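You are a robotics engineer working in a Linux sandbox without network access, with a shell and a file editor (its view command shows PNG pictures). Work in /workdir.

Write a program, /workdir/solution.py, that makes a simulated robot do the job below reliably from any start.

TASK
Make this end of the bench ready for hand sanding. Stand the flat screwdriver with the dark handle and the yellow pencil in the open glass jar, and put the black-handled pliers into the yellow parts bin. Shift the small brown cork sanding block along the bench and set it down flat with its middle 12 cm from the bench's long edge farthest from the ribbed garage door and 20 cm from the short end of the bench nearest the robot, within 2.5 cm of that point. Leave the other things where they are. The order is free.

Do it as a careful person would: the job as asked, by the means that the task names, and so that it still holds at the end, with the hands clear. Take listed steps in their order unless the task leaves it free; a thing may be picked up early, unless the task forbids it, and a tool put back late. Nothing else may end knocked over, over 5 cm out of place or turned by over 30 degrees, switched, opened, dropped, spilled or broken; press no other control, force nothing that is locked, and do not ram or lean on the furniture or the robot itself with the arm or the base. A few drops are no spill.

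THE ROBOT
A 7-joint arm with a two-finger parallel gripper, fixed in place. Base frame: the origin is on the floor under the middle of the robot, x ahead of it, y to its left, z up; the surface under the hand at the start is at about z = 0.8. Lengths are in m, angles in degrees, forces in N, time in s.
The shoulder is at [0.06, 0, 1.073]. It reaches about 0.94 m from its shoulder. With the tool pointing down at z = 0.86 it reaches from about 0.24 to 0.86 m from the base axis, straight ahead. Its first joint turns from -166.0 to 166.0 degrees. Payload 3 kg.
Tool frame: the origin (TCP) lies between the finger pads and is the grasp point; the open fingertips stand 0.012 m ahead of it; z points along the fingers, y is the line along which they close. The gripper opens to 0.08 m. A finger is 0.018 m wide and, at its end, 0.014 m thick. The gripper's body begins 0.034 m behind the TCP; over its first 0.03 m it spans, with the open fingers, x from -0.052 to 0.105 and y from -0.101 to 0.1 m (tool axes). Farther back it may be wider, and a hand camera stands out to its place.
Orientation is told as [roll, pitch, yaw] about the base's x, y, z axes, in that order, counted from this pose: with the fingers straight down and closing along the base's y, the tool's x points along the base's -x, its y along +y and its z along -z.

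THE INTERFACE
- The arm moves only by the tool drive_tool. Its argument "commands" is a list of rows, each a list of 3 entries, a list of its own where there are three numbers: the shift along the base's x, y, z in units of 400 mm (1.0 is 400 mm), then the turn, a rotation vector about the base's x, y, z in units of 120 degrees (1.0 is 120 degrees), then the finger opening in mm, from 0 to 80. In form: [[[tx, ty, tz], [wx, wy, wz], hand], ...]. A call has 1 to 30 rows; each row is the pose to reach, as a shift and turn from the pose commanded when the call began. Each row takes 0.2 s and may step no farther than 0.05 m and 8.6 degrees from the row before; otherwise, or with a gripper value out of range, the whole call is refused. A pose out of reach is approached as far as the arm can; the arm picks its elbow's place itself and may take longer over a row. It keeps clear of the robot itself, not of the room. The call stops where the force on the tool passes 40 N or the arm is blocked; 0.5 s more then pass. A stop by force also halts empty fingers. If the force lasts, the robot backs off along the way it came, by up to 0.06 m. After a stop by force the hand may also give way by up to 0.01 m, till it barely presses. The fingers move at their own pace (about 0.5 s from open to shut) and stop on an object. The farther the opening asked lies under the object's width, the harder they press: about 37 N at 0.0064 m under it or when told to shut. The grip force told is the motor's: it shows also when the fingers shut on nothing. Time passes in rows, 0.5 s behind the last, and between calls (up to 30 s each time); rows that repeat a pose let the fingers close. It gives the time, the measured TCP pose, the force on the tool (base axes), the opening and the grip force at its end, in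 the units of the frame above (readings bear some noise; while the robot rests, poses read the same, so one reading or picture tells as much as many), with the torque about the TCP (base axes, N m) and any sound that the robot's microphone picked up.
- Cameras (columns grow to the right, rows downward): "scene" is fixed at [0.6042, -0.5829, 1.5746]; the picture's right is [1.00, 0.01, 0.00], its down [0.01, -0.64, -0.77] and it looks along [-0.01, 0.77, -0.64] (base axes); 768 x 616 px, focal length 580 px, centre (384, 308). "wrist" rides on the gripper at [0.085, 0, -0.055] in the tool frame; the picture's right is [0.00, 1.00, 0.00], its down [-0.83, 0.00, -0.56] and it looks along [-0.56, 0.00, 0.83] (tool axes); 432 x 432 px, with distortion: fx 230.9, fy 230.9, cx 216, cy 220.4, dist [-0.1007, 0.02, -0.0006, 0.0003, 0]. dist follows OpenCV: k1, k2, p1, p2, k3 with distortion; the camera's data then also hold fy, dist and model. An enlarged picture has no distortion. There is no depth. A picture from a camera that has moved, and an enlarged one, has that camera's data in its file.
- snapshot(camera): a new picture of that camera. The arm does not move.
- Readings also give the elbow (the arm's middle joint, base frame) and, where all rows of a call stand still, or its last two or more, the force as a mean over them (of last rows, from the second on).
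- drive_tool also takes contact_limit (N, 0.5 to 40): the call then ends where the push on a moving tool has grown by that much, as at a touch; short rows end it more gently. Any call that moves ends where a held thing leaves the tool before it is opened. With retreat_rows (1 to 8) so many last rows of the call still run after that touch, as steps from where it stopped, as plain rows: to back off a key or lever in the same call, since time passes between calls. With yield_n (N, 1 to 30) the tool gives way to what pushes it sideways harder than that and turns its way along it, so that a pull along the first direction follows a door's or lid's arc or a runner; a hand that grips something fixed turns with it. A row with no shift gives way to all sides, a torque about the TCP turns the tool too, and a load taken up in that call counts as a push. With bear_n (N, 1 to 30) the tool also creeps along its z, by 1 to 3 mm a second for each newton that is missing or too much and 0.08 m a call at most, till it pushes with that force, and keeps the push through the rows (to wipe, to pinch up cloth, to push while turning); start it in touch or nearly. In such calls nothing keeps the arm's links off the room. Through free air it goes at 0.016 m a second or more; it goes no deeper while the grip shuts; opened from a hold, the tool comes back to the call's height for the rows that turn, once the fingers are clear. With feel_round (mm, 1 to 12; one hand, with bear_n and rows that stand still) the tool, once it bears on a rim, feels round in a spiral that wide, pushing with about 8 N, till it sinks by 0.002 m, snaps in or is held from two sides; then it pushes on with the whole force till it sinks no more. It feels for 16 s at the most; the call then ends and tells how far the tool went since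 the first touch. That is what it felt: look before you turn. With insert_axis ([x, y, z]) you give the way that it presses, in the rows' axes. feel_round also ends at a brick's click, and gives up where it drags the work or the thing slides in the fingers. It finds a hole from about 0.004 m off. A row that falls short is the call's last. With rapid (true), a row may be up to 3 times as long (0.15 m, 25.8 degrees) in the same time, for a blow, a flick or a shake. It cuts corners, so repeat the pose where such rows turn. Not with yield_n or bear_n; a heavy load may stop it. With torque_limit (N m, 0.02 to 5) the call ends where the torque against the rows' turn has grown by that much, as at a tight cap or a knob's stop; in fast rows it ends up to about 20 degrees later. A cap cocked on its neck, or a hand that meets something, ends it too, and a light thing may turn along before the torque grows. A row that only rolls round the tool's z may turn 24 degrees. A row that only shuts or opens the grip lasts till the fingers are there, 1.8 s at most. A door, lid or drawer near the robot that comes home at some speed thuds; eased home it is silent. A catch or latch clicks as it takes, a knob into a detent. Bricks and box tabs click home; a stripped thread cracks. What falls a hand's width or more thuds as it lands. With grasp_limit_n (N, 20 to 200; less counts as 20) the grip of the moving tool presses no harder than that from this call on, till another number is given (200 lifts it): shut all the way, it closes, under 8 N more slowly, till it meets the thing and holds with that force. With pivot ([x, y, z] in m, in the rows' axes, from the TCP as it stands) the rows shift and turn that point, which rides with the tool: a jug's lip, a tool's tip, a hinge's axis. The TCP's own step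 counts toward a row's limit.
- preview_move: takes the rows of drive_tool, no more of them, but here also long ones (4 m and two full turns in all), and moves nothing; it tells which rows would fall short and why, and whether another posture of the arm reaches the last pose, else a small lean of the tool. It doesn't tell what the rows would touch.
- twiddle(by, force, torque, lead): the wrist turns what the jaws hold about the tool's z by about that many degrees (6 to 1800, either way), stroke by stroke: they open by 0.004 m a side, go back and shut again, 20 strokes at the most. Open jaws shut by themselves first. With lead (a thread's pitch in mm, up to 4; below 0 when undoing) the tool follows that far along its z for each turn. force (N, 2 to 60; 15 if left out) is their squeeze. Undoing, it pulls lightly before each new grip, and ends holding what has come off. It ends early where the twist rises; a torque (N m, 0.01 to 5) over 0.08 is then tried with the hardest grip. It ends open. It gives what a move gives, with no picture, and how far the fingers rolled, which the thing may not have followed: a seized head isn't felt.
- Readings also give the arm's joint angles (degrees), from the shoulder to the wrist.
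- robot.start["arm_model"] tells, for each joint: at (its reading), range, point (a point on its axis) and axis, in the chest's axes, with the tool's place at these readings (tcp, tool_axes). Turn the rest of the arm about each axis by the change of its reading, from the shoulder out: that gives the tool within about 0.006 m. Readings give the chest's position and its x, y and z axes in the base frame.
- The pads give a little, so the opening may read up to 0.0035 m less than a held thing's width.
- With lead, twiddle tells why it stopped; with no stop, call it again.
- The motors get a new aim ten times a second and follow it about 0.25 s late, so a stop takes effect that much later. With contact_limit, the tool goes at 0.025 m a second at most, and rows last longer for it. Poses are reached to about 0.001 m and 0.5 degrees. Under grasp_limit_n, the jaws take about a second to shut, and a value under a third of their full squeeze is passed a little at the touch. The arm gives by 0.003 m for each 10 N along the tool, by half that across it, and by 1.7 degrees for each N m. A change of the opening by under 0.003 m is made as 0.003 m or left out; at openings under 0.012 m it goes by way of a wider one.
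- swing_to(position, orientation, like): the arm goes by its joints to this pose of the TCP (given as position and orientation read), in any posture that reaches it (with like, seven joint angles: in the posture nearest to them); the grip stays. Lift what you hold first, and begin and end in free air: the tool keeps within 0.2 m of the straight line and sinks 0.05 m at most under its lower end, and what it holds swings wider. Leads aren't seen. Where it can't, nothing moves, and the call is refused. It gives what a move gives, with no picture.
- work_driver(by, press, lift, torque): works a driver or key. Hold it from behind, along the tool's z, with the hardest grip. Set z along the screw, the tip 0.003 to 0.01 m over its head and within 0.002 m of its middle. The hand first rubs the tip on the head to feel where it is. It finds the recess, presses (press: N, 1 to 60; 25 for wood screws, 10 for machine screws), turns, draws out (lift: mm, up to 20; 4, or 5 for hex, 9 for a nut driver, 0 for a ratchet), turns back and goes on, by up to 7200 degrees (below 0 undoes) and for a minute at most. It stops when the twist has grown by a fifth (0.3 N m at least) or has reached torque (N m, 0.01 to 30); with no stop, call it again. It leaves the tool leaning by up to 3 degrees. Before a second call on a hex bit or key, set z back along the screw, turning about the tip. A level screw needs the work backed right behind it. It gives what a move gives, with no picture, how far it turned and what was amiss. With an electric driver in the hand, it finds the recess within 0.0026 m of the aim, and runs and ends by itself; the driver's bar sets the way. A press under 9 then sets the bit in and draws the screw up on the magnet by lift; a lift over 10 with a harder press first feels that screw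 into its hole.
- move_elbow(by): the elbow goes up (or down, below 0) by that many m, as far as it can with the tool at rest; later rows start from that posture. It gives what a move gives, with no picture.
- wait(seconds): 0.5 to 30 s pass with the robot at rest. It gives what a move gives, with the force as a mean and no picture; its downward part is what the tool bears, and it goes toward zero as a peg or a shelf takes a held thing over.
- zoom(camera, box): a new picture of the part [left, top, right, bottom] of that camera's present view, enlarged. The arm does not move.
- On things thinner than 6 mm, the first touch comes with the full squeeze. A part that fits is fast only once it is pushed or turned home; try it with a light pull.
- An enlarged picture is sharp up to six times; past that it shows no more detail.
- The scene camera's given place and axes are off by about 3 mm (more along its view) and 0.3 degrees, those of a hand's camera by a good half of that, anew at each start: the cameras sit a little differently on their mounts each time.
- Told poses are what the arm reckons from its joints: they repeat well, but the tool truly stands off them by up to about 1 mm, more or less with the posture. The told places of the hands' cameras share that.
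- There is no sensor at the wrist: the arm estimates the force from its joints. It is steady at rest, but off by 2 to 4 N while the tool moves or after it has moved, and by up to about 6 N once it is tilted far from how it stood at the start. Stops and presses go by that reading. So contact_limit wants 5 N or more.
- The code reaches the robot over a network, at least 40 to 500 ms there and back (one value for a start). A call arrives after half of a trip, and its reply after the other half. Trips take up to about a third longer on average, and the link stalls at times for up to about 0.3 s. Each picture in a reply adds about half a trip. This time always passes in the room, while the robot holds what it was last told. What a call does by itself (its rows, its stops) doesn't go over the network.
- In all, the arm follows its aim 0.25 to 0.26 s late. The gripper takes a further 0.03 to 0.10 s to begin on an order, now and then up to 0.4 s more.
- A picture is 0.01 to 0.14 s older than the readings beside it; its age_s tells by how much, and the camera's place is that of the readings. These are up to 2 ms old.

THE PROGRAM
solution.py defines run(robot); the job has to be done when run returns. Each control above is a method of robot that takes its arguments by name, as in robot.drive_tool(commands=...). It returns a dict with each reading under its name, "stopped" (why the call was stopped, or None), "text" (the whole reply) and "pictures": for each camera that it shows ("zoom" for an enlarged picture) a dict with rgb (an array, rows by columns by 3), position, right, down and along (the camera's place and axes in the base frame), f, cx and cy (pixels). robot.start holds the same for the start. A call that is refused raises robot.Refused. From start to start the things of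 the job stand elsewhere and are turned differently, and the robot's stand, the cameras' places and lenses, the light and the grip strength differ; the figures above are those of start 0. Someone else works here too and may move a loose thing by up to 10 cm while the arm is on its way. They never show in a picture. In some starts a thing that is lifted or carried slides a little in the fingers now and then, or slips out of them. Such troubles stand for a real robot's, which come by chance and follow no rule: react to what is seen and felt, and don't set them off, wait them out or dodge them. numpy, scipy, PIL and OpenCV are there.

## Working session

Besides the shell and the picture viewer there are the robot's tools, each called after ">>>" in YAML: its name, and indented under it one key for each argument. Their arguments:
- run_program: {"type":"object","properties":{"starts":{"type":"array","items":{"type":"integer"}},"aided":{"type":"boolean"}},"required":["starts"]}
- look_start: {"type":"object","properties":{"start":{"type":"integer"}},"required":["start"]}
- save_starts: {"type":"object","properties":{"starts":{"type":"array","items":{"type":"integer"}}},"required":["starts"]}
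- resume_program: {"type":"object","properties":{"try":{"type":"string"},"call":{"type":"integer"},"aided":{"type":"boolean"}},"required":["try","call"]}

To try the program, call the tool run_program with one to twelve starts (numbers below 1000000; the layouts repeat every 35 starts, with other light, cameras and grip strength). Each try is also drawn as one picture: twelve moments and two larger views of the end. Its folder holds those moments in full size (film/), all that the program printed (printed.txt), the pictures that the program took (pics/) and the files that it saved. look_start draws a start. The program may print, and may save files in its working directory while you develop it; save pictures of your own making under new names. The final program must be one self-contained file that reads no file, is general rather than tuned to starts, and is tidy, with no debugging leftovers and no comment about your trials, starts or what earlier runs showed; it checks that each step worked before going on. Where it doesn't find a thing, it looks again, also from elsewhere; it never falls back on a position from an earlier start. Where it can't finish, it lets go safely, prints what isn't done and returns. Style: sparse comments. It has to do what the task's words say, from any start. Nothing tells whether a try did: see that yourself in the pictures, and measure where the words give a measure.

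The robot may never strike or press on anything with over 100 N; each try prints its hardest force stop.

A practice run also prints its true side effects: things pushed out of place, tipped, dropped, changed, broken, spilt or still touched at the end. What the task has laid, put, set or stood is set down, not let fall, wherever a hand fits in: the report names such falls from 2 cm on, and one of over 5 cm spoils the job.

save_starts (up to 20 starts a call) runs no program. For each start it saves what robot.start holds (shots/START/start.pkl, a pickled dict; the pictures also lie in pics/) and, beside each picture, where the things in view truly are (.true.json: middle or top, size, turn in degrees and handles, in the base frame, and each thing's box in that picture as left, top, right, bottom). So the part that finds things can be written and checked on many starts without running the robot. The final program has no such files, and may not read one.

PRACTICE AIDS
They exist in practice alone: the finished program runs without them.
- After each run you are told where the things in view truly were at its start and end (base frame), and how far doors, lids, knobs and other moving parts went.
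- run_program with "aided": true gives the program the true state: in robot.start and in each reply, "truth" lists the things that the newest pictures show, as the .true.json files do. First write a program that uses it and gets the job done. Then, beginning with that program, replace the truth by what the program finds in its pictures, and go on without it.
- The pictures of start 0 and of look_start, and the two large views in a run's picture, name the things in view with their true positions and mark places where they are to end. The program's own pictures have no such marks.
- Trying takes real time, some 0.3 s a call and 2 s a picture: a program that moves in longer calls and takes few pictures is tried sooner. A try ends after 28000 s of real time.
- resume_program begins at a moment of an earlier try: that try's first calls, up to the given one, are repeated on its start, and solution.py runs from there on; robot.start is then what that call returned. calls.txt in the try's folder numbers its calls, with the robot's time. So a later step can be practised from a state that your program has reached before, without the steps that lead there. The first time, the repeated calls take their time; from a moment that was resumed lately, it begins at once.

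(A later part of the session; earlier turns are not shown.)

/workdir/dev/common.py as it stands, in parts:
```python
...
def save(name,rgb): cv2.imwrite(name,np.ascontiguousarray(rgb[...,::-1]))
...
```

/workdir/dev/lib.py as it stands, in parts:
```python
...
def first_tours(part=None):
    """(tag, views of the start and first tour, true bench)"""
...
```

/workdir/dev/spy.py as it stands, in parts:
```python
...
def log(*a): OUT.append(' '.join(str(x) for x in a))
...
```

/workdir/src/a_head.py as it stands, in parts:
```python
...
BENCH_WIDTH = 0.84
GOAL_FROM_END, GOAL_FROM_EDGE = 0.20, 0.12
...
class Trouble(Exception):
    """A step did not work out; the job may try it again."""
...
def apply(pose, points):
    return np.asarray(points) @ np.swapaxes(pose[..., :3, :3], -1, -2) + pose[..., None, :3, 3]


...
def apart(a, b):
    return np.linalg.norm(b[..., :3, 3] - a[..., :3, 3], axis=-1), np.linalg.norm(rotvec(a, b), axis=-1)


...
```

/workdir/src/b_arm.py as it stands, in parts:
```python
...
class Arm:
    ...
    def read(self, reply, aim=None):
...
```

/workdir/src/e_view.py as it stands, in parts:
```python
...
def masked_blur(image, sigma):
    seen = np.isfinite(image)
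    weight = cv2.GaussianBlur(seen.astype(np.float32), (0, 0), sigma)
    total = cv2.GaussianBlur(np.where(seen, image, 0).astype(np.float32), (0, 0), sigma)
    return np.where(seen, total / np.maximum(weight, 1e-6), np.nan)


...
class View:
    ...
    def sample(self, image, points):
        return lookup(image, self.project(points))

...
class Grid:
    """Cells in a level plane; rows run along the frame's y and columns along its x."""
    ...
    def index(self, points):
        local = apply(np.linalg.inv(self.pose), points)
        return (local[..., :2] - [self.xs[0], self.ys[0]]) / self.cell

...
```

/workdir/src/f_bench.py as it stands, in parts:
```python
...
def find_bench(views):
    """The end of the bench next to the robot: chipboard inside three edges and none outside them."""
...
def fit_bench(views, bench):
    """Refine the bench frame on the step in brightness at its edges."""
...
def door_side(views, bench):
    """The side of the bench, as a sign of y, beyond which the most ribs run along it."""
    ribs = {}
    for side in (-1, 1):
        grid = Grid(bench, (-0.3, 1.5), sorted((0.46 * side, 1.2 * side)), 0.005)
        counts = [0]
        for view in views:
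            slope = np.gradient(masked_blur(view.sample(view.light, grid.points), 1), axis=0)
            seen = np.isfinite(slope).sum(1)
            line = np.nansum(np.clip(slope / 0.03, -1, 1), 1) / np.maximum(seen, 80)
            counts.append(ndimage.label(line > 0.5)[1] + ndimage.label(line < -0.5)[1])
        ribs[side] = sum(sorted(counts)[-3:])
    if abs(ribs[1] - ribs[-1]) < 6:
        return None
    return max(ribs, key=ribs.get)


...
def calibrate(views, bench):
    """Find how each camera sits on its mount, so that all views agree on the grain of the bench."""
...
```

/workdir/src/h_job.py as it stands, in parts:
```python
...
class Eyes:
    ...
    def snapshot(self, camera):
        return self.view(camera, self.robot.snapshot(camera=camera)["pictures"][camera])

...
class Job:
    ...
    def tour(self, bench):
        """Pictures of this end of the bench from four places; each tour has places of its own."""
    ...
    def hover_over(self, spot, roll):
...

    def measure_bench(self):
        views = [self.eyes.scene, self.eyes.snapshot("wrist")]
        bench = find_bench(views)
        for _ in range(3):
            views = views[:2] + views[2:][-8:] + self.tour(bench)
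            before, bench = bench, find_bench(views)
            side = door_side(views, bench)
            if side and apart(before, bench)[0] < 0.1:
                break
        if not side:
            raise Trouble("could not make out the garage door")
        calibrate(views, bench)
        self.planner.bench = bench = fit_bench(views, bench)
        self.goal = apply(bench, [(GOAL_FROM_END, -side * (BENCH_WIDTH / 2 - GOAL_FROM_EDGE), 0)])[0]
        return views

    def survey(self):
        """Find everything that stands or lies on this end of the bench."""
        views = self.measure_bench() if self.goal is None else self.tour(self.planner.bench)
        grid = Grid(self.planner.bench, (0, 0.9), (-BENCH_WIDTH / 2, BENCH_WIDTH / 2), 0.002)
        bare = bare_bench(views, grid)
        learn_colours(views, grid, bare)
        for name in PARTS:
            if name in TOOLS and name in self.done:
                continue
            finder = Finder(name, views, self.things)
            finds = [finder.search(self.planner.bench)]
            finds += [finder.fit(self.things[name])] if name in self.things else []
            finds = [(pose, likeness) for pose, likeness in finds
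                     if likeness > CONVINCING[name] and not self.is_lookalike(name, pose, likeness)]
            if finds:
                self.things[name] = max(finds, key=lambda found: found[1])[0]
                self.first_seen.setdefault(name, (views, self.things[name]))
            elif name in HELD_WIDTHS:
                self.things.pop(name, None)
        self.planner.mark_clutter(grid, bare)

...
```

```bash
cd /workdir; python3 -c "
import cv2,numpy as np
a=cv2.imread('runs/030_start135/pics/001_scene.png'); b=cv2.imread('runs/030_start135/pics/002_wrist.png'); c=cv2.imread('runs/030_start135/pics/004_wrist.png')
r=lambda i:cv2.resize(i,None,fx=500/i.shape[0],fy=500/i.shape[0])
cv2.imwrite('v.png',np.hstack([r(a),r(b),r(c)]))
"; cat src/c_shapes.py; cat final.sh build.sh; cat dev/spy.py
```

```text
# ---------------------------------------------------------------- shapes

def tapered_box(levels, step):
    """Surface points of a solid given as (z, x_low, x_high, y_low, y_high) levels."""
    levels = np.array(levels, float)
    points = []
    for k, (a, b) in enumerate(zip(levels, levels[1:])):
        ts = span(0, 1, step / abs(b[0] - a[0]))
        for t in ts:
            z, x0, x1, y0, y1 = a + t * (b - a)
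            x, y = combos(span(x0, x1, step), span(y0, y1, step))
            cap = (k == 0 and t == 0) or (k == len(levels) - 2 and t == 1)
            keep = cap | np.isin(x, (x0, x1)) | np.isin(y, (y0, y1))
            points.append(np.c_[x, y, np.full(len(x), z)][keep])
    return np.vstack(points)


FINGER = tapered_box([(0.012, -0.009, 0.009, 0, 0.0148), (-0.005, -0.009, 0.009, 0, 0.015),
                      (-0.022, -0.0105, 0.0105, 0.012, 0.0265), (-0.034, -0.0105, 0.0105, 0.012, 0.0265)], 0.0065)
PALM = np.vstack([
    tapered_box([(-0.034, -0.019, 0.019, -0.1, 0.1), (-0.05, -0.023, 0.023, -0.104, 0.104)], 0.009),
    tapered_box([(-0.06, -0.025, 0.025, -0.104, 0.104), (-0.1, -0.032, 0.032, -0.104, 0.104),
                 (-0.16, -0.04, 0.04, -0.1, 0.1)], 0.022)])
FITTINGS = [
    tapered_box([(-0.044, -0.053, -0.03, -0.017, 0.017), (-0.084, -0.053, -0.03, -0.017, 0.017)], 0.01),
    tapered_box([(-0.048, 0.085, 0.1, -0.014, 0.014), (-0.06, 0.073, 0.107, -0.014, 0.014),
                 (-0.09, 0.073, 0.107, -0.014, 0.014)], 0.012),
    np.array([(0.03 + 0.045 * t, y, -0.087 + 0.02 * t) for t in span(0, 1, 0.2) for y in (-0.006, 0.006)]),
    np.vstack([0.048 * circle(14) + z * UP for z in span(-0.1, -0.29, 0.03)])]
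HAND_BODY = np.vstack([PALM] + FITTINGS)
PAD_Z = 0.0035
CAMERA = frame(np.array([[0, 1, 0], [-0.829, 0, -0.559], [-0.559, 0, 0.829]]).T, [0.085, 0, -0.055])


def fingers(opening):
    finger = FINGER + [0, opening / 2, 0]
    return [finger, finger * [1, -1, 1]]


def hand_points(opening):
    return np.vstack(fingers(opening) + [HAND_BODY])


class Tool:
    """A long thing made of tubes, each a list of (x, y, radius) stations; +x is its working end."""

    def __init__(self, name, tubes, axis_height, pitch=0.0):
        self.name = name
        self.tubes = [np.array(t, float) for t in tubes]
        self.resting = shift(z=axis_height) @ turn("y", pitch)
        self.reach = max(t[:, 0].max() for t in self.tubes)
        self.balls = np.vstack([np.c_[[np.interp(span(t[0, 0], t[-1, 0], 0.004), t[:, 0], c) for c in t.T]].T
                                for t in self.tubes])

    def points(self, grow=0.0):
        around = np.roll(circle(8), 1, axis=1)
        return np.vstack([[x, y, 0] + (r + grow) * around for x, y, r in self.balls[::2].tolist() + [self.balls[-1]]])

    def width(self, x):
        near = self.balls[np.abs(self.balls[:, 0] - x) < 0.008]
        return 2 * (np.abs(near[:, 1]) + near[:, 2]).max() if len(near) else 0.0


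PENCIL = Tool("pencil", [[(-0.0735, 0, 0.0036), (0.057, 0, 0.0038), (0.0735, 0, 0.0008)]], 0.0037)
SCREWDRIVER = Tool("screwdriver", [[
    (-0.1075, 0, 0.009), (-0.103, 0, 0.0135), (-0.085, 0, 0.0157), (-0.043, 0, 0.0157), (-0.02, 0, 0.0108),
    (-0.006, 0, 0.0125), (0.003, 0, 0.008), (0.005, 0, 0.003), (0.1075, 0, 0.003)]], 0.0125, np.radians(3))
PLIERS = Tool("pliers", [
    [(-0.0865, 0.0205 * k, 0.0058), (-0.04, 0.0208 * k, 0.0062), (-0.01, 0.0185 * k, 0.0066),
     (0.013, 0.0145 * k, 0.0068), (0.016, 0.0135 * k, 0.004), (0.036, 0.007 * k, 0.005),
     (0.069, 0.0062 * k, 0.0062), (0.0865, 0.0035 * k, 0.0035)] for k in (-1, 1)], 0.0075)

# Boxes (x_low, x_high, y_low, y_high, height) in the thing's own frame.
BLOCK_BOXES = [(-BLOCK_LENGTH / 2, BLOCK_LENGTH / 2, -BLOCK_WIDTH / 2, BLOCK_WIDTH / 2, BLOCK_HEIGHT)]
SANDER_BOXES = [(-0.065, 0.122, -0.055, 0.055, 0.05), (-0.02, 0.12, -0.04, 0.04, 0.177),
                (-0.115, 0, -0.022, 0.022, 0.165), (-0.085, 0.138, -0.058, 0.058, 0.026),
                (-0.18, -0.11, -0.012, 0.012, 0.13)]
BIN_BOXES = [(-0.1175, 0.1175, -0.075, -0.068, BIN_HEIGHT), (-0.1175, 0.1175, 0.068, 0.075, BIN_HEIGHT),
             (-0.1175, -0.105, -0.075, 0.075, BIN_HEIGHT), (0.11, 0.1175, -0.075, 0.075, BIN_HEIGHT),
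             (-0.1175, 0.1175, -0.075, 0.075, BIN_FLOOR)]


class Terrain:
    """Heights of whatever the hand has to stay above."""
    CELL, HALF = 0.002, 1.3

    def __init__(self, level=0.0):
        self.heights = np.full((int(2 * self.HALF / self.CELL),) * 2, BENCH_Z + level, np.float32)

    def cells(self, points):
        index = np.clip(((points[..., :2] + self.HALF) / self.CELL).astype(np.int32), 0, len(self.heights) - 1)
        return index[..., 0], index[..., 1]

    def window(self, pose, radius):
        """The cells round a pose, and their coordinates in its frame."""
        low = np.clip(((pose[:2, 3] - radius + self.HALF) / self.CELL).astype(int), 0, len(self.heights))
        high = np.clip(low + int(2 * radius / self.CELL) + 2, 0, len(self.heights))
        x, y = np.meshgrid(*[(np.arange(a, b) + 0.5) * self.CELL - self.HALF - c
                             for a, b, c in zip(low, high, pose[:2, 3])], indexing="ij")
        c, s = np.cos(heading(pose)), np.sin(heading(pose))
        return self.heights[low[0]:high[0], low[1]:high[1]], c * x + s * y, c * y - s * x

    def add_boxes(self, pose, boxes, side, top):
        cells, x, y = self.window(pose, 1.5 * np.abs(boxes)[:, :4].max() + side)
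        for x0, x1, y0, y1, height in boxes:
            inside = np.hypot(x - np.clip(x, x0, x1), y - np.clip(y, y0, y1)) <= side
            cells[inside] = np.maximum(cells[inside], BENCH_Z + height + (top if height > 0.01 else 0))

    def add_ring(self, pose, inner, outer, height):
        cells, x, y = self.window(pose, outer)
        inside = (np.hypot(x, y) >= inner) & (np.hypot(x, y) <= outer)
        cells[inside] = np.maximum(cells[inside], BENCH_Z + height)

    def add_tool(self, pose, tool, side, top):
        for centre, radius in zip(apply(pose, tool.balls * [1, 1, 0]), tool.balls[:, 2]):
            self.add_ring(shift(*centre), 0, radius + side, centre[2] - BENCH_Z + radius + top)

    def clearance(self, points):
        """How far each set of points could sink."""
        return (points[..., 2] - self.heights[self.cells(points)]).min(-1)

    def gap(self, poses, points):
        poses, points = poses.reshape(-1, 4, 4).astype(np.float32), points.astype(np.float32)
        return np.concatenate([self.clearance(apply(poses[k:k + 400], points)) for k in range(0, len(poses), 400)]
                              + [np.zeros(0)])

#!/bin/bash
cd /workdir; python - <<'PY'
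import glob,ast
s='\n\n\n'.join(open(f).read().strip('\n') for f in sorted(glob.glob('src/[a-y]_*.py')))+'\n'
ast.parse(s); open('solution.py','w').write(s)
PY
#!/bin/bash
cd /workdir; cat src/[a-y]_*.py dev/spy.py > solution.py; python -m pyflakes solution.py 2>/dev/null; python -c "import ast;ast.parse(open('solution.py').read())"


import pickle, time, traceback
TN={'pencil':'pencil','screwdriver':'flat screwdriver','pliers':'pliers','block':'sanding block','jar':'brush jar','bin':'parts bin','sander':'sheet sander'}
OUT=[]; SPY=None; PICS=[]; STATES=[]
def packed(p): return dict(p,rgb=cv2.imencode('.png',p['rgb'])[1])
def log(*a): OUT.append(' '.join(str(x) for x in a))
def note(name,pose,*sc):
    w=SPY and SPY.t.get(TN.get(name.split()[0])); e=''
    if w: e='err '+str(((pose[:2,3]-w['centre'][:2])*1000).round())
    log('   see',name,pose[:3,3].round(3),round(float(np.degrees(heading(pose)))),e,np.round(sc,2))
def note_hold(name,a,b):
    f=lambda h:f"{(np.linalg.inv(h)[:3,3]*1000).round()} {np.degrees(np.arctan2(h[0,2],h[0,0])):.0f}"
    log('   hold',name,f(a),'->',f(b))
def note_text(t): log('  ',t)
class Spy:
    def __init__(s,r): s.r=r; s.start=r.start; s.Refused=r.Refused; s.t={x['name']:x for x in r.start.get('truth',[])}; s.n=0; s.job=None
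    def __getattr__(s,k):
        def f(**a):
            o=getattr(s.r,k)(**a); s.n+=1; held=s.job and s.job.load and s.job.load.name
            for x in o.get('truth',[]):
                old=s.t.get(x['name'])
                if old and 'centre' in x and x['name']!=TN.get(held) and np.linalg.norm(np.subtract(old['centre'],x['centre']))>.003: log('   MOVED',x['name'],old['centre'],x['centre'],old.get('yaw'),x.get('yaw'),'tilt',x.get('tilt'))
                s.t[x['name']]=x
            if o.get('pictures') and s.job:
                arm=s.job.arm
                PICS.append(dict(n=s.n,cam=a['camera'],pic=packed(list(o['pictures'].values())[0]),pose=arm.pose,q=arm.joints,opening=arm.opening,truth=dict(s.t),things=dict(s.job.things),held=s.job.load and (s.job.load.name,s.job.load.hold)))
            if k in('snapshot','zoom'): return o
            if 'position' in o:
                w=s.t.get(TN.get(held)); m=''
                if w:
                    R=Rotation.from_euler('xyz',o['orientation'],degrees=True).as_matrix()@TOOL_DOWN
                    m=f"{held} t{w['tilt']} inhand {(R.T@(np.array(w['centre'])-o['position'])*1000).round(0)}"
                log(s.n,k[:5],o['time'],np.round(o['position'],3).tolist(),'q',np.round(o['joint angles']).astype(int).tolist(),'F',o['wrist_force'][2],'op',o['opening'],m,(o['stopped'] or '')[:90],o.get('sound') or '')
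            return o
        return f
def run(robot):
    global SPY
    import faulthandler; faulthandler.enable()
    t0=time.process_time(); SPY=Spy(robot); job=Job(SPY); SPY.job=job
    import builtins
    def p(*a):
        log('PRINT',*a); builtins.print(*a); pl=job.planner
        STATES.append(dict(n=SPY.n,msg=a,things=dict(pl.things),standing=dict(pl.standing),failures=list(pl.failures),margin=pl.margin,load=job.load and dict(vars(job.load)),goal=job.goal))
    globals()['print']=p
    for m in ('take','put_in','lay','confirm','survey','put_aside'):
        def wrap(m=m,f=getattr(job,m)):
            def g(*a): log('==',m,*[x for x in a if isinstance(x,str)],f'cpu {time.process_time()-t0:.0f}'); return f(*a)
            return g
        setattr(job,m,wrap())
    for m,tag in (('search',''),('track',''),('in_jar',' in jar')):
        def wrap(tag=tag,f=getattr(Finder,m)):
            def g(self,*a):
                r=f(self,*a)
                if r[0] is not None and (tag or len(a)!=4): note(self.name+tag,*r)
                return r
            return g
        setattr(Finder,m,wrap())
    rh,lo=job.recheck_hold,job.lower
    def rh2(v): h=job.load.hold; r=rh(v); note_hold(job.load.name,h,job.load.hold); return r
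    def lo2(w,*a):
        r=lo(w,*a)
        if job.load: note_text(f'put {job.load.name}: cost 0 left {r:.3f}')
        return r
    job.recheck_hold,job.lower=rh2,lo2
    ev=job.evidence_inside
    def ev2(n,v): e=ev(n,v); log('   dark share' if n=='pliers' else '   evidence',f'{e:.2f}'); return e
    job.evidence_inside=ev2
    if globals().get('FAKE'):
        rng=np.random.default_rng(int(abs(robot.start['position'][0])*1e4+robot.start['pictures']['scene']['rgb'].sum())%10000); seen=set()
        def fake(n):
            if n in seen or rng.random()<.25: seen.add(n); return
            seen.add(n); pl=job.planner; T=pl.terrain(n); p=job.things[n]
            P=(np.vstack([x.points for x in PARTS[n]]) if n in('bin','jar') else body_points(n))*[1,1,0]
            for _ in range(200):
                a=rng.uniform(0,6.28); q=shift(*(rng.uniform(.04,.1)*np.array([np.cos(a),np.sin(a),0])))@slide(p,np.array([[0,0,rng.uniform(-.5,.5)*(n!='jar')]]))[0]
                Q=apply(q,P); Q[:,2]=BENCH_Z+.002
                if T.clearance(Q)>0 and pl.on_bench(Q,.01).all() and pl.clutter.clearance(Q)>0: job.things[n]=q; log('== FAKE',n,((q-p)[:2,3]*1000).round()); return
        take,put_in=job.take,job.put_in
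        job.take=lambda n,c:(fake(n),take(n,c))[1]
        job.put_in=lambda:(fake(CONTAINERS[job.load.name]),put_in())[1]
    try: job.run()
    except Exception: log(traceback.format_exc()); raise
    finally:
        log('goal',job.goal,'cpu',round(time.process_time()-t0),'MB',__import__('resource').getrusage(0).ru_maxrss//1024)
        open('log.txt','w').write('\n'.join(OUT))
        pickle.dump(dict(pics=PICS,states=STATES,goal=job.goal,bench=job.planner.bench,cams={k:(c.error,c.bench_colour) for k,c in job.eyes.cameras.items()},start={k:v for k,v in robot.start.items() if k!='pictures'}),open('pics.pkl','wb'))
```

View /workdir/v.png

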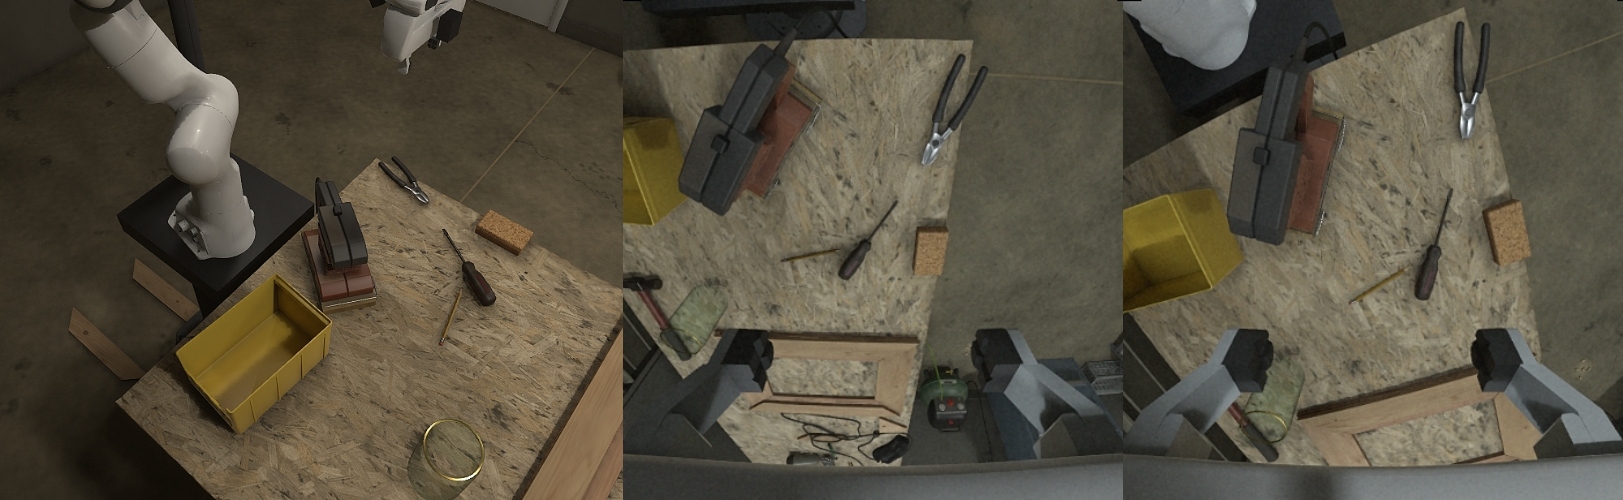

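```bash
cd /workdir/dev; cat > t_door2.py <<'EOF'
from lib import *
import sys
def ribs_of(views,bench):
    ribs={}
    for side in (-1,1):
        grid = Grid(bench, (-0.3, 1.5), sorted((0.46 * side, 1.2 * side)), 0.005)
        counts=[]
        for view in views:
            slope = np.gradient(masked_blur(view.sample(view.light, grid.points), 1), axis=0)
            seen = np.isfinite(slope).sum(1)
            line = np.nansum(np.clip(slope / 0.03, -1, 1), 1) / np.maximum(seen, 80)
            counts.append(ndimage.label(line > 0.5)[1] + ndimage.label(line < -0.5)[1])
        ribs[side]=counts
    return ribs
if __name__=='__main__':
    ims=[]
    for tag,V,tb in first_tours():
        r=ribs_of(V,tb)
        print(tag,int(tag.split(':')[1])%35,'door',sum(sorted(r[-1])[-3:]),'other',sum(sorted(r[1])[-3:]),end=' | ')
        k=int(np.argmax(r[-1]))
        ims.append((r[-1][k],cv2.resize((255*np.clip(V[k].rgb/200,0,1)**.6).astype(np.uint8),(400,400))))
    ims.sort(key=lambda x:-x[0])
    save('/workdir/v.png',grid([i for _,i in ims[:48:6]],4))
EOF
python3 t_door2.py
```

```text
008:0 0 door 38 other 1 | 008:1 1 door 29 other 2 | 008:2 2 door 33 other 0 | 008:3 3 door 31 other 2 | 009:4 4 door 35 other 1 | 009:6 6 door 28 other 1 | 009:9 9 door 14 other 3 | 009:12 12 door 24 other 2 | 009:15 15 door 26 other 3 | 009:17 17 door 36 other 0 | 009:20 20 door 17 other 0 | 009:23 23 door 10 other 1 | 009:27 27 door 29 other 6 | 009:29 29 door 9 other 2 | 009:31 31 door 12 other 1 | 009:33 33 door 25 other 0 | 011:35 0 door 33 other 1 | 011:39 4 door 20 other 0 | 011:41 6 door 11 other 1 | 011:44 9 door 13 other 1 | 011:51 16 door 24 other 0 | 011:66 31 door 26 other 2 | 012:70 0 door 27 other 1 | 012:71 1 door 17 other 4 | 012:72 2 door 29 other 3 | 012:73 3 door 18 other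 1 | 012:74 4 door 34 other 1 | 012:75 5 door 33 other 0 | 012:78 8 door 32 other 0 | 012:79 9 door 27 other 3 | 012:80 10 door 19 other 1 | 012:81 11 door 15 other 0 | 013:74 4 door 33 other 1 | 013:76 6 door 33 other 1 | 013:77 7 door 31 other 1 | 013:82 12 door 25 other 0 | 013:83 13 door 39 other 0 | 013:84 14 door 33 other 3 | 013:85 15 door 36 other 2 | 013:86 16 door 24 other 0 | 013:88 18 door 29 other 1 | 013:89 19 door 22 other 3 | 013:90 20 door 38 other 1 | 014:87 17 door 8 other 3 | 014:91 21 door 24 other 6 | 017:100 30 door 14 other 0 | 017:101 31 door 10 other 1 | 017:102 32 door 27 other 3 | 017:103 33 door 35 other 1 | 017:92 22 door 27 other 0 | 017:93 23 door 13 other 0 | 017:94 24 door 29 other 1 | 017:95 25 door 19 other 1 | 017:96 26 door 24 other 3 | 017:97 27 door 31 other 1 | 017:98 28 door 29 other 0 | 017:99 29 door 22 other 2 | 022:96 26 door 27 other 2 | 022:97 27 door 31 other 1 | 023:104 34 door 28 other 1 | 023:105 0 door 25 other 1 | 023:106 1 door 24 other 1 | 023:107 2 door 29 other 0 | 023:108 3 door 28 other 2 | 023:109 4 door 25 other 0 | 023:110 5 door 9 other 1 | 023:111 6 door 40 other 2 | 023:112 7 door 16 other 1 | 023:113 8 door 37 other 1 | 023:114 9 door 36 other 1 | 023:115 10 door 25 other 1 | 026:103 33 door 36 other 1 | 026:108 3 door 28 other 2 | 026:113 8 door 37 other 1 | 026:115 10 door 26 other 1 | 027:105 0 door 26 other 1 | 027:111 6 door 40 other 2 | 027:114 9 door 36 other 1 | 027:115 10 door 25 other 1 | 028:116 11 door 38 other 1 | 028:117 12 door 32 other 0 | 028:118 13 door 14 other 1 | 028:119 14 door 35 other 1 | 028:120 15 door 25 other 0 | 028:121 16 door 24 other 0 | 028:122 17 door 37 other 0 | 028:123 18 door 24 other 0 | 028:124 19 door 11 other 1 | 028:125 20 door 22 other 0 | 028:126 21 door 28 other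 3 | 028:127 22 door 10 other 1 | 029:116 11 door 37 other 1 | 029:117 12 door 32 other 0 | 029:121 16 door 24 other 0 | 
```

View /workdir/v.png

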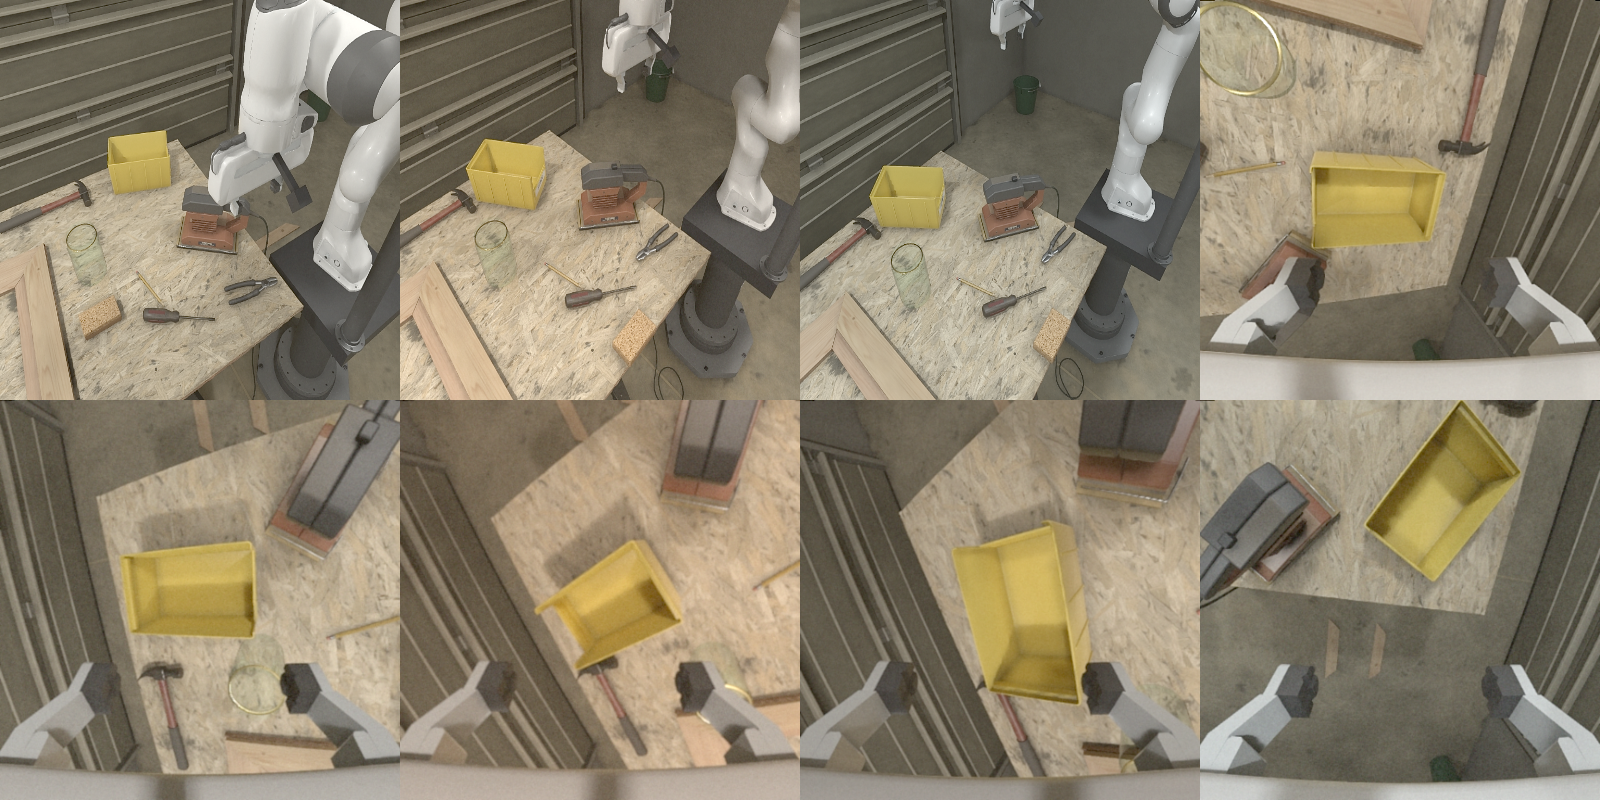

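```bash
cd /workdir; cp -r src /tmp/src_030; python3 - <<'EOF'
p='src/h_job.py'; s=open(p).read()
old=s[s.index("    def measure_bench(self):"):s.index("    def survey(self):")]
new='''    def find_door(self, views, bench):
        """The side of the bench on which the garage door is; looks down past both long edges until that is plain."""
        for along, roll in ((0.25, 0), (0.4, 1.6), (0.15, -0.8), (None, None)):
            if side := door_side(views, bench):
                return side
            for spot in apply(bench, [(along, -0.38, 0), (along, 0.38, 0)]) if along else ():
                self.hover_over(spot, roll)
                views = views + [self.eyes.snapshot("wrist")]
        raise Trouble("could not make out the garage door")

    def measure_bench(self):
        views = [self.eyes.scene, self.eyes.snapshot("wrist")]
        bench = find_bench(views)
        for _ in range(3):
            views = views[:2] + views[2:][-8:] + self.tour(bench)
            before, bench = bench, find_bench(views)
            if apart(before, bench)[0] < 0.1:
                break
        side = self.find_door(views, bench)
        calibrate(views, bench)
        self.planner.bench = bench = fit_bench(views, bench)
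        self.goal = apply(bench, [(GOAL_FROM_END, -side * (BENCH_WIDTH / 2 - GOAL_FROM_EDGE), 0)])[0]
        return views

'''
new=new.replace('''        for along, roll in ((0.25, 0), (0.4, 1.6), (0.15, -0.8), (None, None)):
            if side := door_side(views, bench):
                return side
            for spot in apply(bench, [(along, -0.38, 0), (along, 0.38, 0)]) if along else ():
                self.hover_over(spot, roll)
                views = views + [self.eyes.snapshot("wrist")]
        raise Trouble("could not make out the garage door")
''','''        looks = [(0.25, 0), (0.4, 1.6), (0.15, -0.8)]
        while not (side := door_side(views, bench)):
            if not looks:
                raise Trouble("could not make out the garage door")
            along, roll = looks.pop(0)
            for spot in apply(bench, [(along, -0.38, 0), (along, 0.38, 0)]):
                self.hover_over(spot, roll)
                views = views + [self.eyes.snapshot("wrist")]
        return side
''')
open(p,'w').write(s.replace(old,new))
p='src/f_bench.py'; s=open(p).read()
s=s.replace("    if abs(ribs[1] - ribs[-1]) < 6:\n","    if abs(ribs[1] - ribs[-1]) < 12:\n")
open(p,'w').write(s)
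EOF
cat >> dev/spy.py <<'EOF'
_ds=door_side
def door_side(views,bench):
    ribs={}
    for side in (-1,1):
        grid = Grid(bench, (-0.3, 1.5), sorted((0.46 * side, 1.2 * side)), 0.005); counts=[]
        for view in views:
            slope = np.gradient(masked_blur(view.sample(view.light, grid.points), 1), axis=0)
            line = np.nansum(np.clip(slope / 0.03, -1, 1), 1) / np.maximum(np.isfinite(slope).sum(1), 80)
            counts.append(ndimage.label(line > 0.5)[1] + ndimage.label(line < -0.5)[1])
        ribs[side]=counts
    r=_ds(views,bench); log('   door',ribs,r); return r
EOF
./build.sh; cat dev/sum.py dev/lg.py
```

```text
import sys,glob,re
for pat in sys.argv[1:]:
  for d in sorted(glob.glob(f'/workdir/runs/{pat}*'),key=lambda d:int(d.split('start')[1])):
    try: L=open(d+'/log.txt').read().split('\n')
    except Exception: print(d,'no log'); continue
    o=[]; step=''; n=0
    for l in L:
        m=re.match(r'(\d+) ',l)
        if m: n=m[1]
        if l.startswith('=='):
            w=l.split(); step=w[1]; o.append({'take':'T','put_in':'P','lay':'L','confirm':'C','survey':'SURVEY','put_aside':'ASIDE'}.get(w[1],w[1])+(':'+w[2][:3] if w[1]=='take' else ''))
        elif l.startswith('PRINT') or 'Error' in l: o.append(f'\n    !!{n} '+l[:150]+'\n   ')
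        elif 'put ' in l[:8]: o.append('(g%s l%s)'%tuple(f'{float(x)*1000:.0f}' if 'inf' not in x else x for x in l.split()[3::2]))
        elif 'MOVED' in l:
            a,b=[eval(x) for x in re.findall(r'\[.*?\]',l)]; dist=sum((x-y)**2 for x,y in zip(a[:2],b[:2]))**.5
            name=l.split('MOVED ')[1].split(' [')[0]
            if dist>.03 or (name not in('pencil','pliers','flat screwdriver') ) or step=='take': o.append(f'<{n} {name[:12]} {dist*1000:.0f}>')
            elif name=='pliers' and step=='put_in': o.append(f'[drop {1000*(a[2]-b[2]):.0f} t{l.split()[-1]}]')
        elif 'hold' in l[:9]:
            a,b=l.split('->'); a=a[a.index('['):]
            if a.strip()!=b.strip(): o.append(f'{{{n} {a}->{b}}}'.replace('.','').replace('  ',' '))
        elif 'in jar' in l or 'dark share' in l: o.append(l.split()[-1].strip('[]'))
        elif m and ('left the' in l or 'thud' in l or 'blocked' in l or 'passed' in l): o.append(f'\n    ##{n} '+l[l.index(' op '):][:170]+'\n   ')
    print(d.split('/')[-1],' '.join(o),L[-1].split(']')[-1])
import sys,re,glob
d=glob.glob(f'/workdir/runs/{sys.argv[1]}_start{sys.argv[2]}')[0]; a,b=int(sys.argv[3]),int(sys.argv[4]); n=0
for l in open(d+'/log.txt').read().split('\n'):
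    m=re.match(r'(\d+) ',l)
    if m: n=int(m[1])
    if a<=n<=b:
        if len(sys.argv)<6: l=re.sub(r' q \[.*?\]','',l)
        print(re.sub(r' +',' ',l.replace('stopped in row','STOP').replace('the force on the tool changed by as much as was asked; the commanded','touch').replace(' drive',''))[:200])
```

>>> run_program:
  starts: [134,135,137]
  aided: true

```text
start 134: the program ran to its end; ended at 654 s after 283 calls; force stops 0; side effects: none; picture: runs/032_start134/film.png
truly, at the start (base frame, m): flat screwdriver middle [0.518, 0.428, 0.813], turned -168.0 degrees; brush jar middle [0.769, 0.45, 0.879], turned -101.0 degrees; pencil middle [0.635, 0.368, 0.804], turned -122.0 degrees; pliers middle [0.217, 0.327, 0.808], turned 42.0 degrees; parts bin middle [0.8, 0.035, 0.862], turned -59.0 degrees; sanding block middle [0.581, 0.639, 0.815], turned -135.0 degrees; bench top top [1.315, 0.863, 0.8], turned -135.0 degrees; sheet sander switch middle [0.473, 0.146, 0.969], slid to 0.0 (shut 0.0, open 0.01); sheet sander middle [0.464, 0.145, 0.883], turned 7.0 degrees; rear paper clamp middle [0.401, 0.161, 0.819], turned to -0.0 degrees (shut 0.0, open 70.0)
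truly, at the end (base frame, m): flat screwdriver middle [0.767, 0.449, 0.904], turned -87.0 degrees; brush jar middle [0.769, 0.45, 0.879], turned -101.0 degrees; pencil middle [0.786, 0.457, 0.876], turned -11.0 degrees; pliers middle [0.805, 0.029, 0.812], turned -152.0 degrees; parts bin middle [0.799, 0.035, 0.862], turned -59.0 degrees; sanding block middle [0.38, 0.354, 0.815], turned 45.0 degrees; sheet sander switch middle [0.473, 0.146, 0.969], slid to 0.0 (shut 0.0, open 0.01); rear paper clamp middle [0.401, 0.161, 0.819], turned to -0.0 degrees (shut 0.0, open 70.0); sheet sander middle [0.464, 0.145, 0.883], turned 7.0 degrees; front paper clamp middle [0.58, 0.183, 0.819], turned to -0.0 degrees (shut 0.0, open 70.0)
truly, parts that move: sheet sander switch slides from 0 (shut) to 10 (open) mm: 0 at the start, 0 to 0 on the way, 0 at the end; rear paper clamp turns from 0 (shut) to 70 (open) degrees: -0 at the start, -0 to -0 on the way, -0 at the end; front paper clamp turns from 0 (shut) to 70 (open) degrees: -0 at the start, -0 to -0 on the way, -0 at the end
pliers: the pliers slipped out of the fingers
pliers: cannot see the pliers in the bin
pliers: the pliers slipped out of the fingers

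start 135: the program ran to its end; ended at 658 s after 267 calls; force stops 0; side effects: bench pliers on the floor; bench pliers was dropped, not set down; pliers was let fall 79 cm into its place; picture: runs/032_start135/film.png
truly, at the start (base frame, m): flat screwdriver middle [0.569, 0.236, 0.813], turned 147.0 degrees; brush jar middle [0.743, -0.174, 0.879], turned -123.0 degrees; pencil middle [0.609, 0.111, 0.804], turned -167.0 degrees; pliers middle [0.325, 0.364, 0.808], turned -21.0 degrees; parts bin middle [0.382, -0.219, 0.862], turned -6.0 degrees; sanding block middle [0.592, 0.369, 0.815], turned 180.0 degrees; bench top top [1.44, -0.021, 0.8], turned 180.0 degrees; sheet sander switch middle [0.337, 0.069, 0.969], slid to 0.0 (shut 0.0, open 0.01); sheet sander middle [0.33, 0.074, 0.883], turned -38.0 degrees; rear paper clamp middle [0.297, 0.13, 0.819], turned to -0.0 degrees (shut 0.0, open 70.0)
truly, at the end (base frame, m): flat screwdriver middle [0.741, -0.185, 0.909], turned 66.0 degrees; brush jar middle [0.743, -0.174, 0.879], turned -123.0 degrees; pencil middle [0.737, -0.167, 0.872], turned 6.0 degrees; parts bin middle [0.382, -0.219, 0.862], turned -6.0 degrees; sanding block middle [0.418, 0.276, 0.815], turned 0.0 degrees; sheet sander switch middle [0.337, 0.069, 0.969], slid to 0.0 (shut 0.0, open 0.01); sheet sander middle [0.33, 0.074, 0.883], turned -38.0 degrees; front paper clamp middle [0.44, 0.019, 0.819], turned to -0.0 degrees (shut 0.0, open 70.0)
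truly, parts that move: sheet sander switch slides from 0 (shut) to 10 (open) mm: 0 at the start, 0 to 0 on the way, 0 at the end; rear paper clamp turns from 0 (shut) to 70 (open) degrees: -0 at the start, -0 to -0 on the way, -0 at the end; front paper clamp turns from 0 (shut) to 70 (open) degrees: -0 at the start, -0 to -0 on the way, -0 at the end
pliers: the pliers slipped out of the fingers
pliers: cannot see the pliers in the bin
screwdriver: cannot see the screwdriver in the jar
pliers: cannot see the pliers in the bin
pliers: cannot see the pliers in the bin
pliers: cannot see the pliers in the bin
pliers: cannot see the pliers in the bin
Not done: the pliers.

start 137: the program ran to its end; ended at 328 s after 171 calls; force stops 0; side effects: none; picture: runs/032_start137/film.png
truly, at the start (base frame, m): flat screwdriver middle [0.414, 0.019, 0.813], turned -123.0 degrees; brush jar middle [0.746, 0.193, 0.879], turned 107.0 degrees; pencil middle [0.539, 0.059, 0.804], turned -77.0 degrees; pliers middle [0.287, -0.218, 0.808], turned -70.0 degrees; parts bin middle [0.904, -0.041, 0.862], turned -167.0 degrees; sanding block middle [0.393, 0.192, 0.815], turned -90.0 degrees; sheet sander switch middle [0.581, -0.213, 0.969], slid to 0.0 (shut 0.0, open 0.01)
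truly, at the end (base frame, m): flat screwdriver middle [0.745, 0.194, 0.904], turned 142.0 degrees; brush jar middle [0.746, 0.193, 0.879], turned 107.0 degrees; pencil middle [0.749, 0.203, 0.872], turned 33.0 degrees; pliers middle [0.903, -0.025, 0.812], turned 134.0 degrees; parts bin middle [0.901, -0.039, 0.863], turned -167.0 degrees; sanding block middle [0.37, -0.127, 0.815], turned 90.0 degrees; sheet sander switch middle [0.581, -0.213, 0.969], slid to 0.0 (shut 0.0, open 0.01); rear paper clamp middle [0.52, -0.253, 0.819], turned to -0.0 degrees (shut 0.0, open 70.0); sheet sander middle [0.575, -0.22, 0.883], turned 52.0 degrees; front paper clamp middle [0.631, -0.11, 0.819], turned to -0.0 degrees (shut 0.0, open 70.0)
truly, parts that move: sheet sander switch slides from 0 (shut) to 10 (open) mm: 0 at the start, 0 to 0 on the way, 0 at the end; front paper clamp turns from 0 (shut) to 70 (open) degrees: -0 at the start, -0 to -0 on the way, -0 at the end; rear paper clamp turns from 0 (shut) to 70 (open) degrees: -0 at the start, -0 to -0 on the way, -0 at the end
```

```bash
cd /workdir/dev; python3 sum.py 032; grep door ../runs/032_start13*/log.txt
```

```text
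032_start134 SURVEY T:pen L (g0 l9) T:pen P (g0 l1) C 0.72 T:pli L 
    ##96  op 0.0 pliers t179 inhand [110.  30. 213.] stopped in row 5: the held thing left the tool; the commanded pose is now the measured one 
    
    !!97 PRINT pliers: the pliers slipped out of the fingers
    ASIDE SURVEY C 0.00 0.00 0.00 
    !!116 PRINT pliers: cannot see the pliers in the bin
    ASIDE SURVEY T:scr P (g0 l0) C 0.62 0.67 T:pli <172 pliers 7> {177 [-15  0  6] 180 -> [-16 -1  4] -178} L {180 [-16 -1  4] -178 -> [-19 -0  4] 180} (g0 l8) T:pli 
    ##207  op 0.0 pliers t179 inhand [-14.  -7. 109.] stopped in row 4: the held thing left the tool; the commanded pose is now the measured one 
    
    !!208 PRINT pliers: the pliers slipped out of the fingers
    ASIDE SURVEY T:pli {236 [45 0 52] 42 -> [41 0 52] 43} P (g0 l1) {244 [41 0 52] 43 -> [47 0 47] 36} [drop 41 t179] C 1.66 T:blo L (g0 l8)  cpu 105 MB 275
032_start135 SURVEY T:pen P (g0 l0) C 0.81 T:pli 
    ##74  op 0.0 pliers t73 inhand [-406.  -70.  604.] stopped in row 5: the held thing left the tool; the commanded pose is now the measured one 
    
    !!75 PRINT pliers: the pliers slipped out of the fingers
    ASIDE SURVEY C 0.00 0.00 0.00 
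    !!95 PRINT pliers: cannot see the pliers in the bin
    ASIDE SURVEY T:scr P (g0 l0) C 0.35 0.41 0.33 
    !!143 PRINT screwdriver: cannot see the screwdriver in the jar
    ASIDE SURVEY C 0.18 0.3 0.32 C 0.00 0.00 0.00 
    !!171 PRINT pliers: cannot see the pliers in the bin
    ASIDE SURVEY C 0.00 0.00 0.00 
    !!193 PRINT pliers: cannot see the pliers in the bin
    ASIDE SURVEY T:blo L (g0 l8) C 0.00 0.00 0.00 
    !!243 PRINT pliers: cannot see the pliers in the bin
    ASIDE SURVEY C 0.00 0.00 0.00 
    !!265 PRINT pliers: cannot see the pliers in the bin
    ASIDE 
    !!265 PRINT Not done: the pliers.
     cpu 115 MB 298
032_start137 SURVEY T:pen P (g0 l0) C 0.66 0.74 T:pli {61 [-16  0  3] -160 -> [-16  0  1] -158} L (g0 l12) T:pli P <96 parts bin 3> (g0 l1) [drop 50 t1] C 5.96 T:scr P {124 [65 -0 42] 33 -> [65 0 50] 35} (g0 l3) C 0.17 0.44 T:blo L (g0 l8)  cpu 47 MB 229
../runs/032_start134/log.txt:   door {-1: [0, 7, 0, 0, 0, 0, 2, 0, 0, 0], 1: [0, 1, 0, 0, 0, 0, 0, 0, 0, 0]} None
../runs/032_start134/log.txt:   door {-1: [0, 7, 0, 0, 0, 0, 2, 0, 0, 0, 13, 0], 1: [0, 1, 0, 0, 0, 0, 0, 0, 0, 0, 0, 1]} -1
../runs/032_start135/log.txt:   door {-1: [1, 0, 0, 0, 0, 0, 0, 0, 0, 0], 1: [0, 0, 0, 0, 0, 0, 0, 0, 0, 0]} None
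../runs/032_start135/log.txt:   door {-1: [1, 0, 0, 0, 0, 0, 0, 0, 0, 0, 10, 0], 1: [0, 0, 0, 0, 0, 0, 0, 0, 0, 0, 0, 1]} None
../runs/032_start135/log.txt:   door {-1: [1, 0, 0, 0, 0, 0, 0, 0, 0, 0, 10, 0, 1, 0], 1: [0, 0, 0, 0, 0, 0, 0, 0, 0, 0, 0, 1, 0, 1]} None
../runs/032_start135/log.txt:   door {-1: [1, 0, 0, 0, 0, 0, 0, 0, 0, 0, 10, 0, 1, 0, 11, 0], 1: [0, 0, 0, 0, 0, 0, 0, 0, 0, 0, 0, 1, 0, 1, 0, 1]} -1
../runs/032_start137/log.txt:   door {-1: [0, 7, 1, 0, 14, 0, 11, 0, 0, 0], 1: [0, 0, 1, 0, 0, 0, 0, 0, 0, 0]} -1
```

```bash
cd /workdir/dev; python3 lg.py 032 135 58 76; echo; python3 lg.py 032 134 80 118; ls ../runs/032_start135/pics | sed -n 60,90p | tr '\n' ' '; cat vw.py
```

```text
58 165.7 [0.738, -0.163, 0.994] F -0.6 op 0.0136 
== confirm pencil cpu 25
 see pencil in jar [ 0.74 -0.17 0.874] -71 err [ 1. -3.] [0.81]
 evidence 1.79
== take pliers cpu 25
61 180.4 [0.262, 0.393, 0.995] F -2.1 op 0.0764 
 see pliers [0.326 0.372 0.808] -20 err [1. 8.] [0.55]
64 187.7 [0.261, 0.395, 0.876] F -2.9 op 0.0764 
 see pliers [0.326 0.373 0.808] -21 err [1. 9.] [0.53]
67 192.2 [0.261, 0.395, 0.828] F -2.9 op 0.0764 
68 194.8 [0.261, 0.395, 0.816] F -1.7 op 0.0764 STOP 8: touch pos 
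69 195.9 [0.261, 0.395, 0.817] F -2.6 op 0.0764 
 see pliers [0.327 0.372 0.808] -21 err [2. 8.] [0.5]
72 199.2 [0.261, 0.395, 0.817] F -2.7 op 0.054 
73 200.8 [0.261, 0.395, 0.835] F -5.3 op 0.0542 pliers t7 inhand [40. 8. 61.] 
74 202.7 [0.261, 0.394, 0.926] F -3.1 op 0.0 pliers t73 inhand [-406. -70. 604.] STOP 5: the held thing left the tool; the commanded pose is now the measured one 
75 204.4 [0.261, 0.394, 0.926] F -2.9 op 0.0 pliers t1 inhand [-465. -73. 816.] 
PRINT pliers: the pliers slipped out of the fingers
== put_aside cpu 33
76 206.0 [0.261, 0.395, 0.943] F -3.4 op 0.0 

80 201.7 [0.201, 0.324, 0.995] F -0.1 op 0.0758 
 see pliers [0.21 0.333 0.808] 43 err [-7. 6.] [0.39]
83 209.6 [0.2, 0.325, 0.875] F 0.5 op 0.0758 
 see pliers [0.21 0.333 0.808] 43 err [-7. 6.] [0.37]
86 214.9 [0.201, 0.325, 0.827] F 0.4 op 0.0758 
87 217.4 [0.2, 0.325, 0.814] F -1.3 op 0.0758 STOP 9: touch pos 
88 218.5 [0.2, 0.325, 0.816] F -1.5 op 0.0758 
 see pliers [0.21 0.335 0.808] 45 err [-7. 8.] [0.56]
91 221.3 [0.2, 0.325, 0.816] F -1.9 op 0.0525 
92 222.8 [0.2, 0.324, 0.834] F -3.6 op 0.0525 pliers t1 inhand [16. 8. 2.] 
93 225.9 [0.2, 0.325, 1.046] F -2.8 op 0.0518 pliers t3 inhand [16. 8. 5.] 
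 hold pliers [16. -0. 3.] -20 -> [16. -0. 3.] -20
== lay cpu 35
96 229.0 [0.233, 0.332, 1.046] F 0.3 op 0.0 pliers t179 inhand [110. 30. 213.] STOP 5: the held thing left the tool; the commanded pose is now the measured one 
97 230.7 [0.232, 0.332, 1.046] F 0.4 op 0.0 pliers t179 inhand [111. 31. 213.] 
PRINT pliers: the pliers slipped out of the fingers
== put_aside cpu 36
== survey cpu 36
98 234.9 [0.547, 0.498, 1.205] F -0.3 op 0.0 
101 239.7 [0.36, 0.319, 1.204] F -1.8 op 0.0 
104 244.3 [0.74, 0.193, 1.185] F -1.4 op 0.0 
107 250.9 [0.693, -0.068, 1.145] F -0.9 op 0.0 
 see bin [0.799 0.033 0.8 ] -150 err [-1. -2.] [0.83]
 see sander [0.462 0.145 0.8 ] 7 err [-2. -0.] [0.44]
 see jar [0.767 0.451 0.8 ] 45 err [-2. 1.] [0.38]
 see block [0.579 0.64 0.8 ] 45 err [-2. 1.] [0.69]
 see screwdriver [0.517 0.429 0.812] -169 err [-1. 1.] [0.42]
 see pliers [0.289 0.314 0.808] 63 err [11. -8.] [0.29]
== confirm pliers cpu 48
 dark share 0.00
112 269.0 [0.745, 0.031, 1.147] F 0.1 op 0.0 
 dark share 0.00
115 277.1 [0.768, 0.089, 1.145] F -0.7 op 0.0 
116 278.4 [0.771, 0.095, 1.145] F -0.1 op 0.0 
 dark share 0.00
PRINT pliers: cannot see the pliers in the bin
== put_aside cpu 49
== survey cpu 49
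074_zoom.png 078_wrist.json 078_wrist.png 079_zoom.json 079_zoom.png 082_wrist.json 082_wrist.png 083_zoom.json 083_zoom.png 085_wrist.json 085_wrist.png 086_zoom.json 086_zoom.png 091_wrist.json 091_wrist.png 092_zoom.json 092_zoom.png 101_wrist.json 101_wrist.png 102_zoom.json 102_zoom.png 105_wrist.json 105_wrist.png 106_zoom.json 106_zoom.png 108_wrist.json 108_wrist.png 109_zoom.json 109_zoom.png 111_wrist.json 111_wrist.png from lib import *
import sys
ims=[]
for a in sys.argv[1:]:
    r,s,ns=a.split(':'); D=load_run(r,s)
    for n in map(int,ns.split(',')):
        x=D['by'][n]; th=dict(x['things'])
        if x['held']: th[x['held'][0]]=x['pose']@np.linalg.inv(x['held'][1])
        im=draw(run_views(D,[n])[0],th,400); cv2.putText(im,f'{s}:{n}',(4,14),0,.5,(0,255,0)); ims.append(im)
save('/workdir/v.png',grid(ims,3))
```

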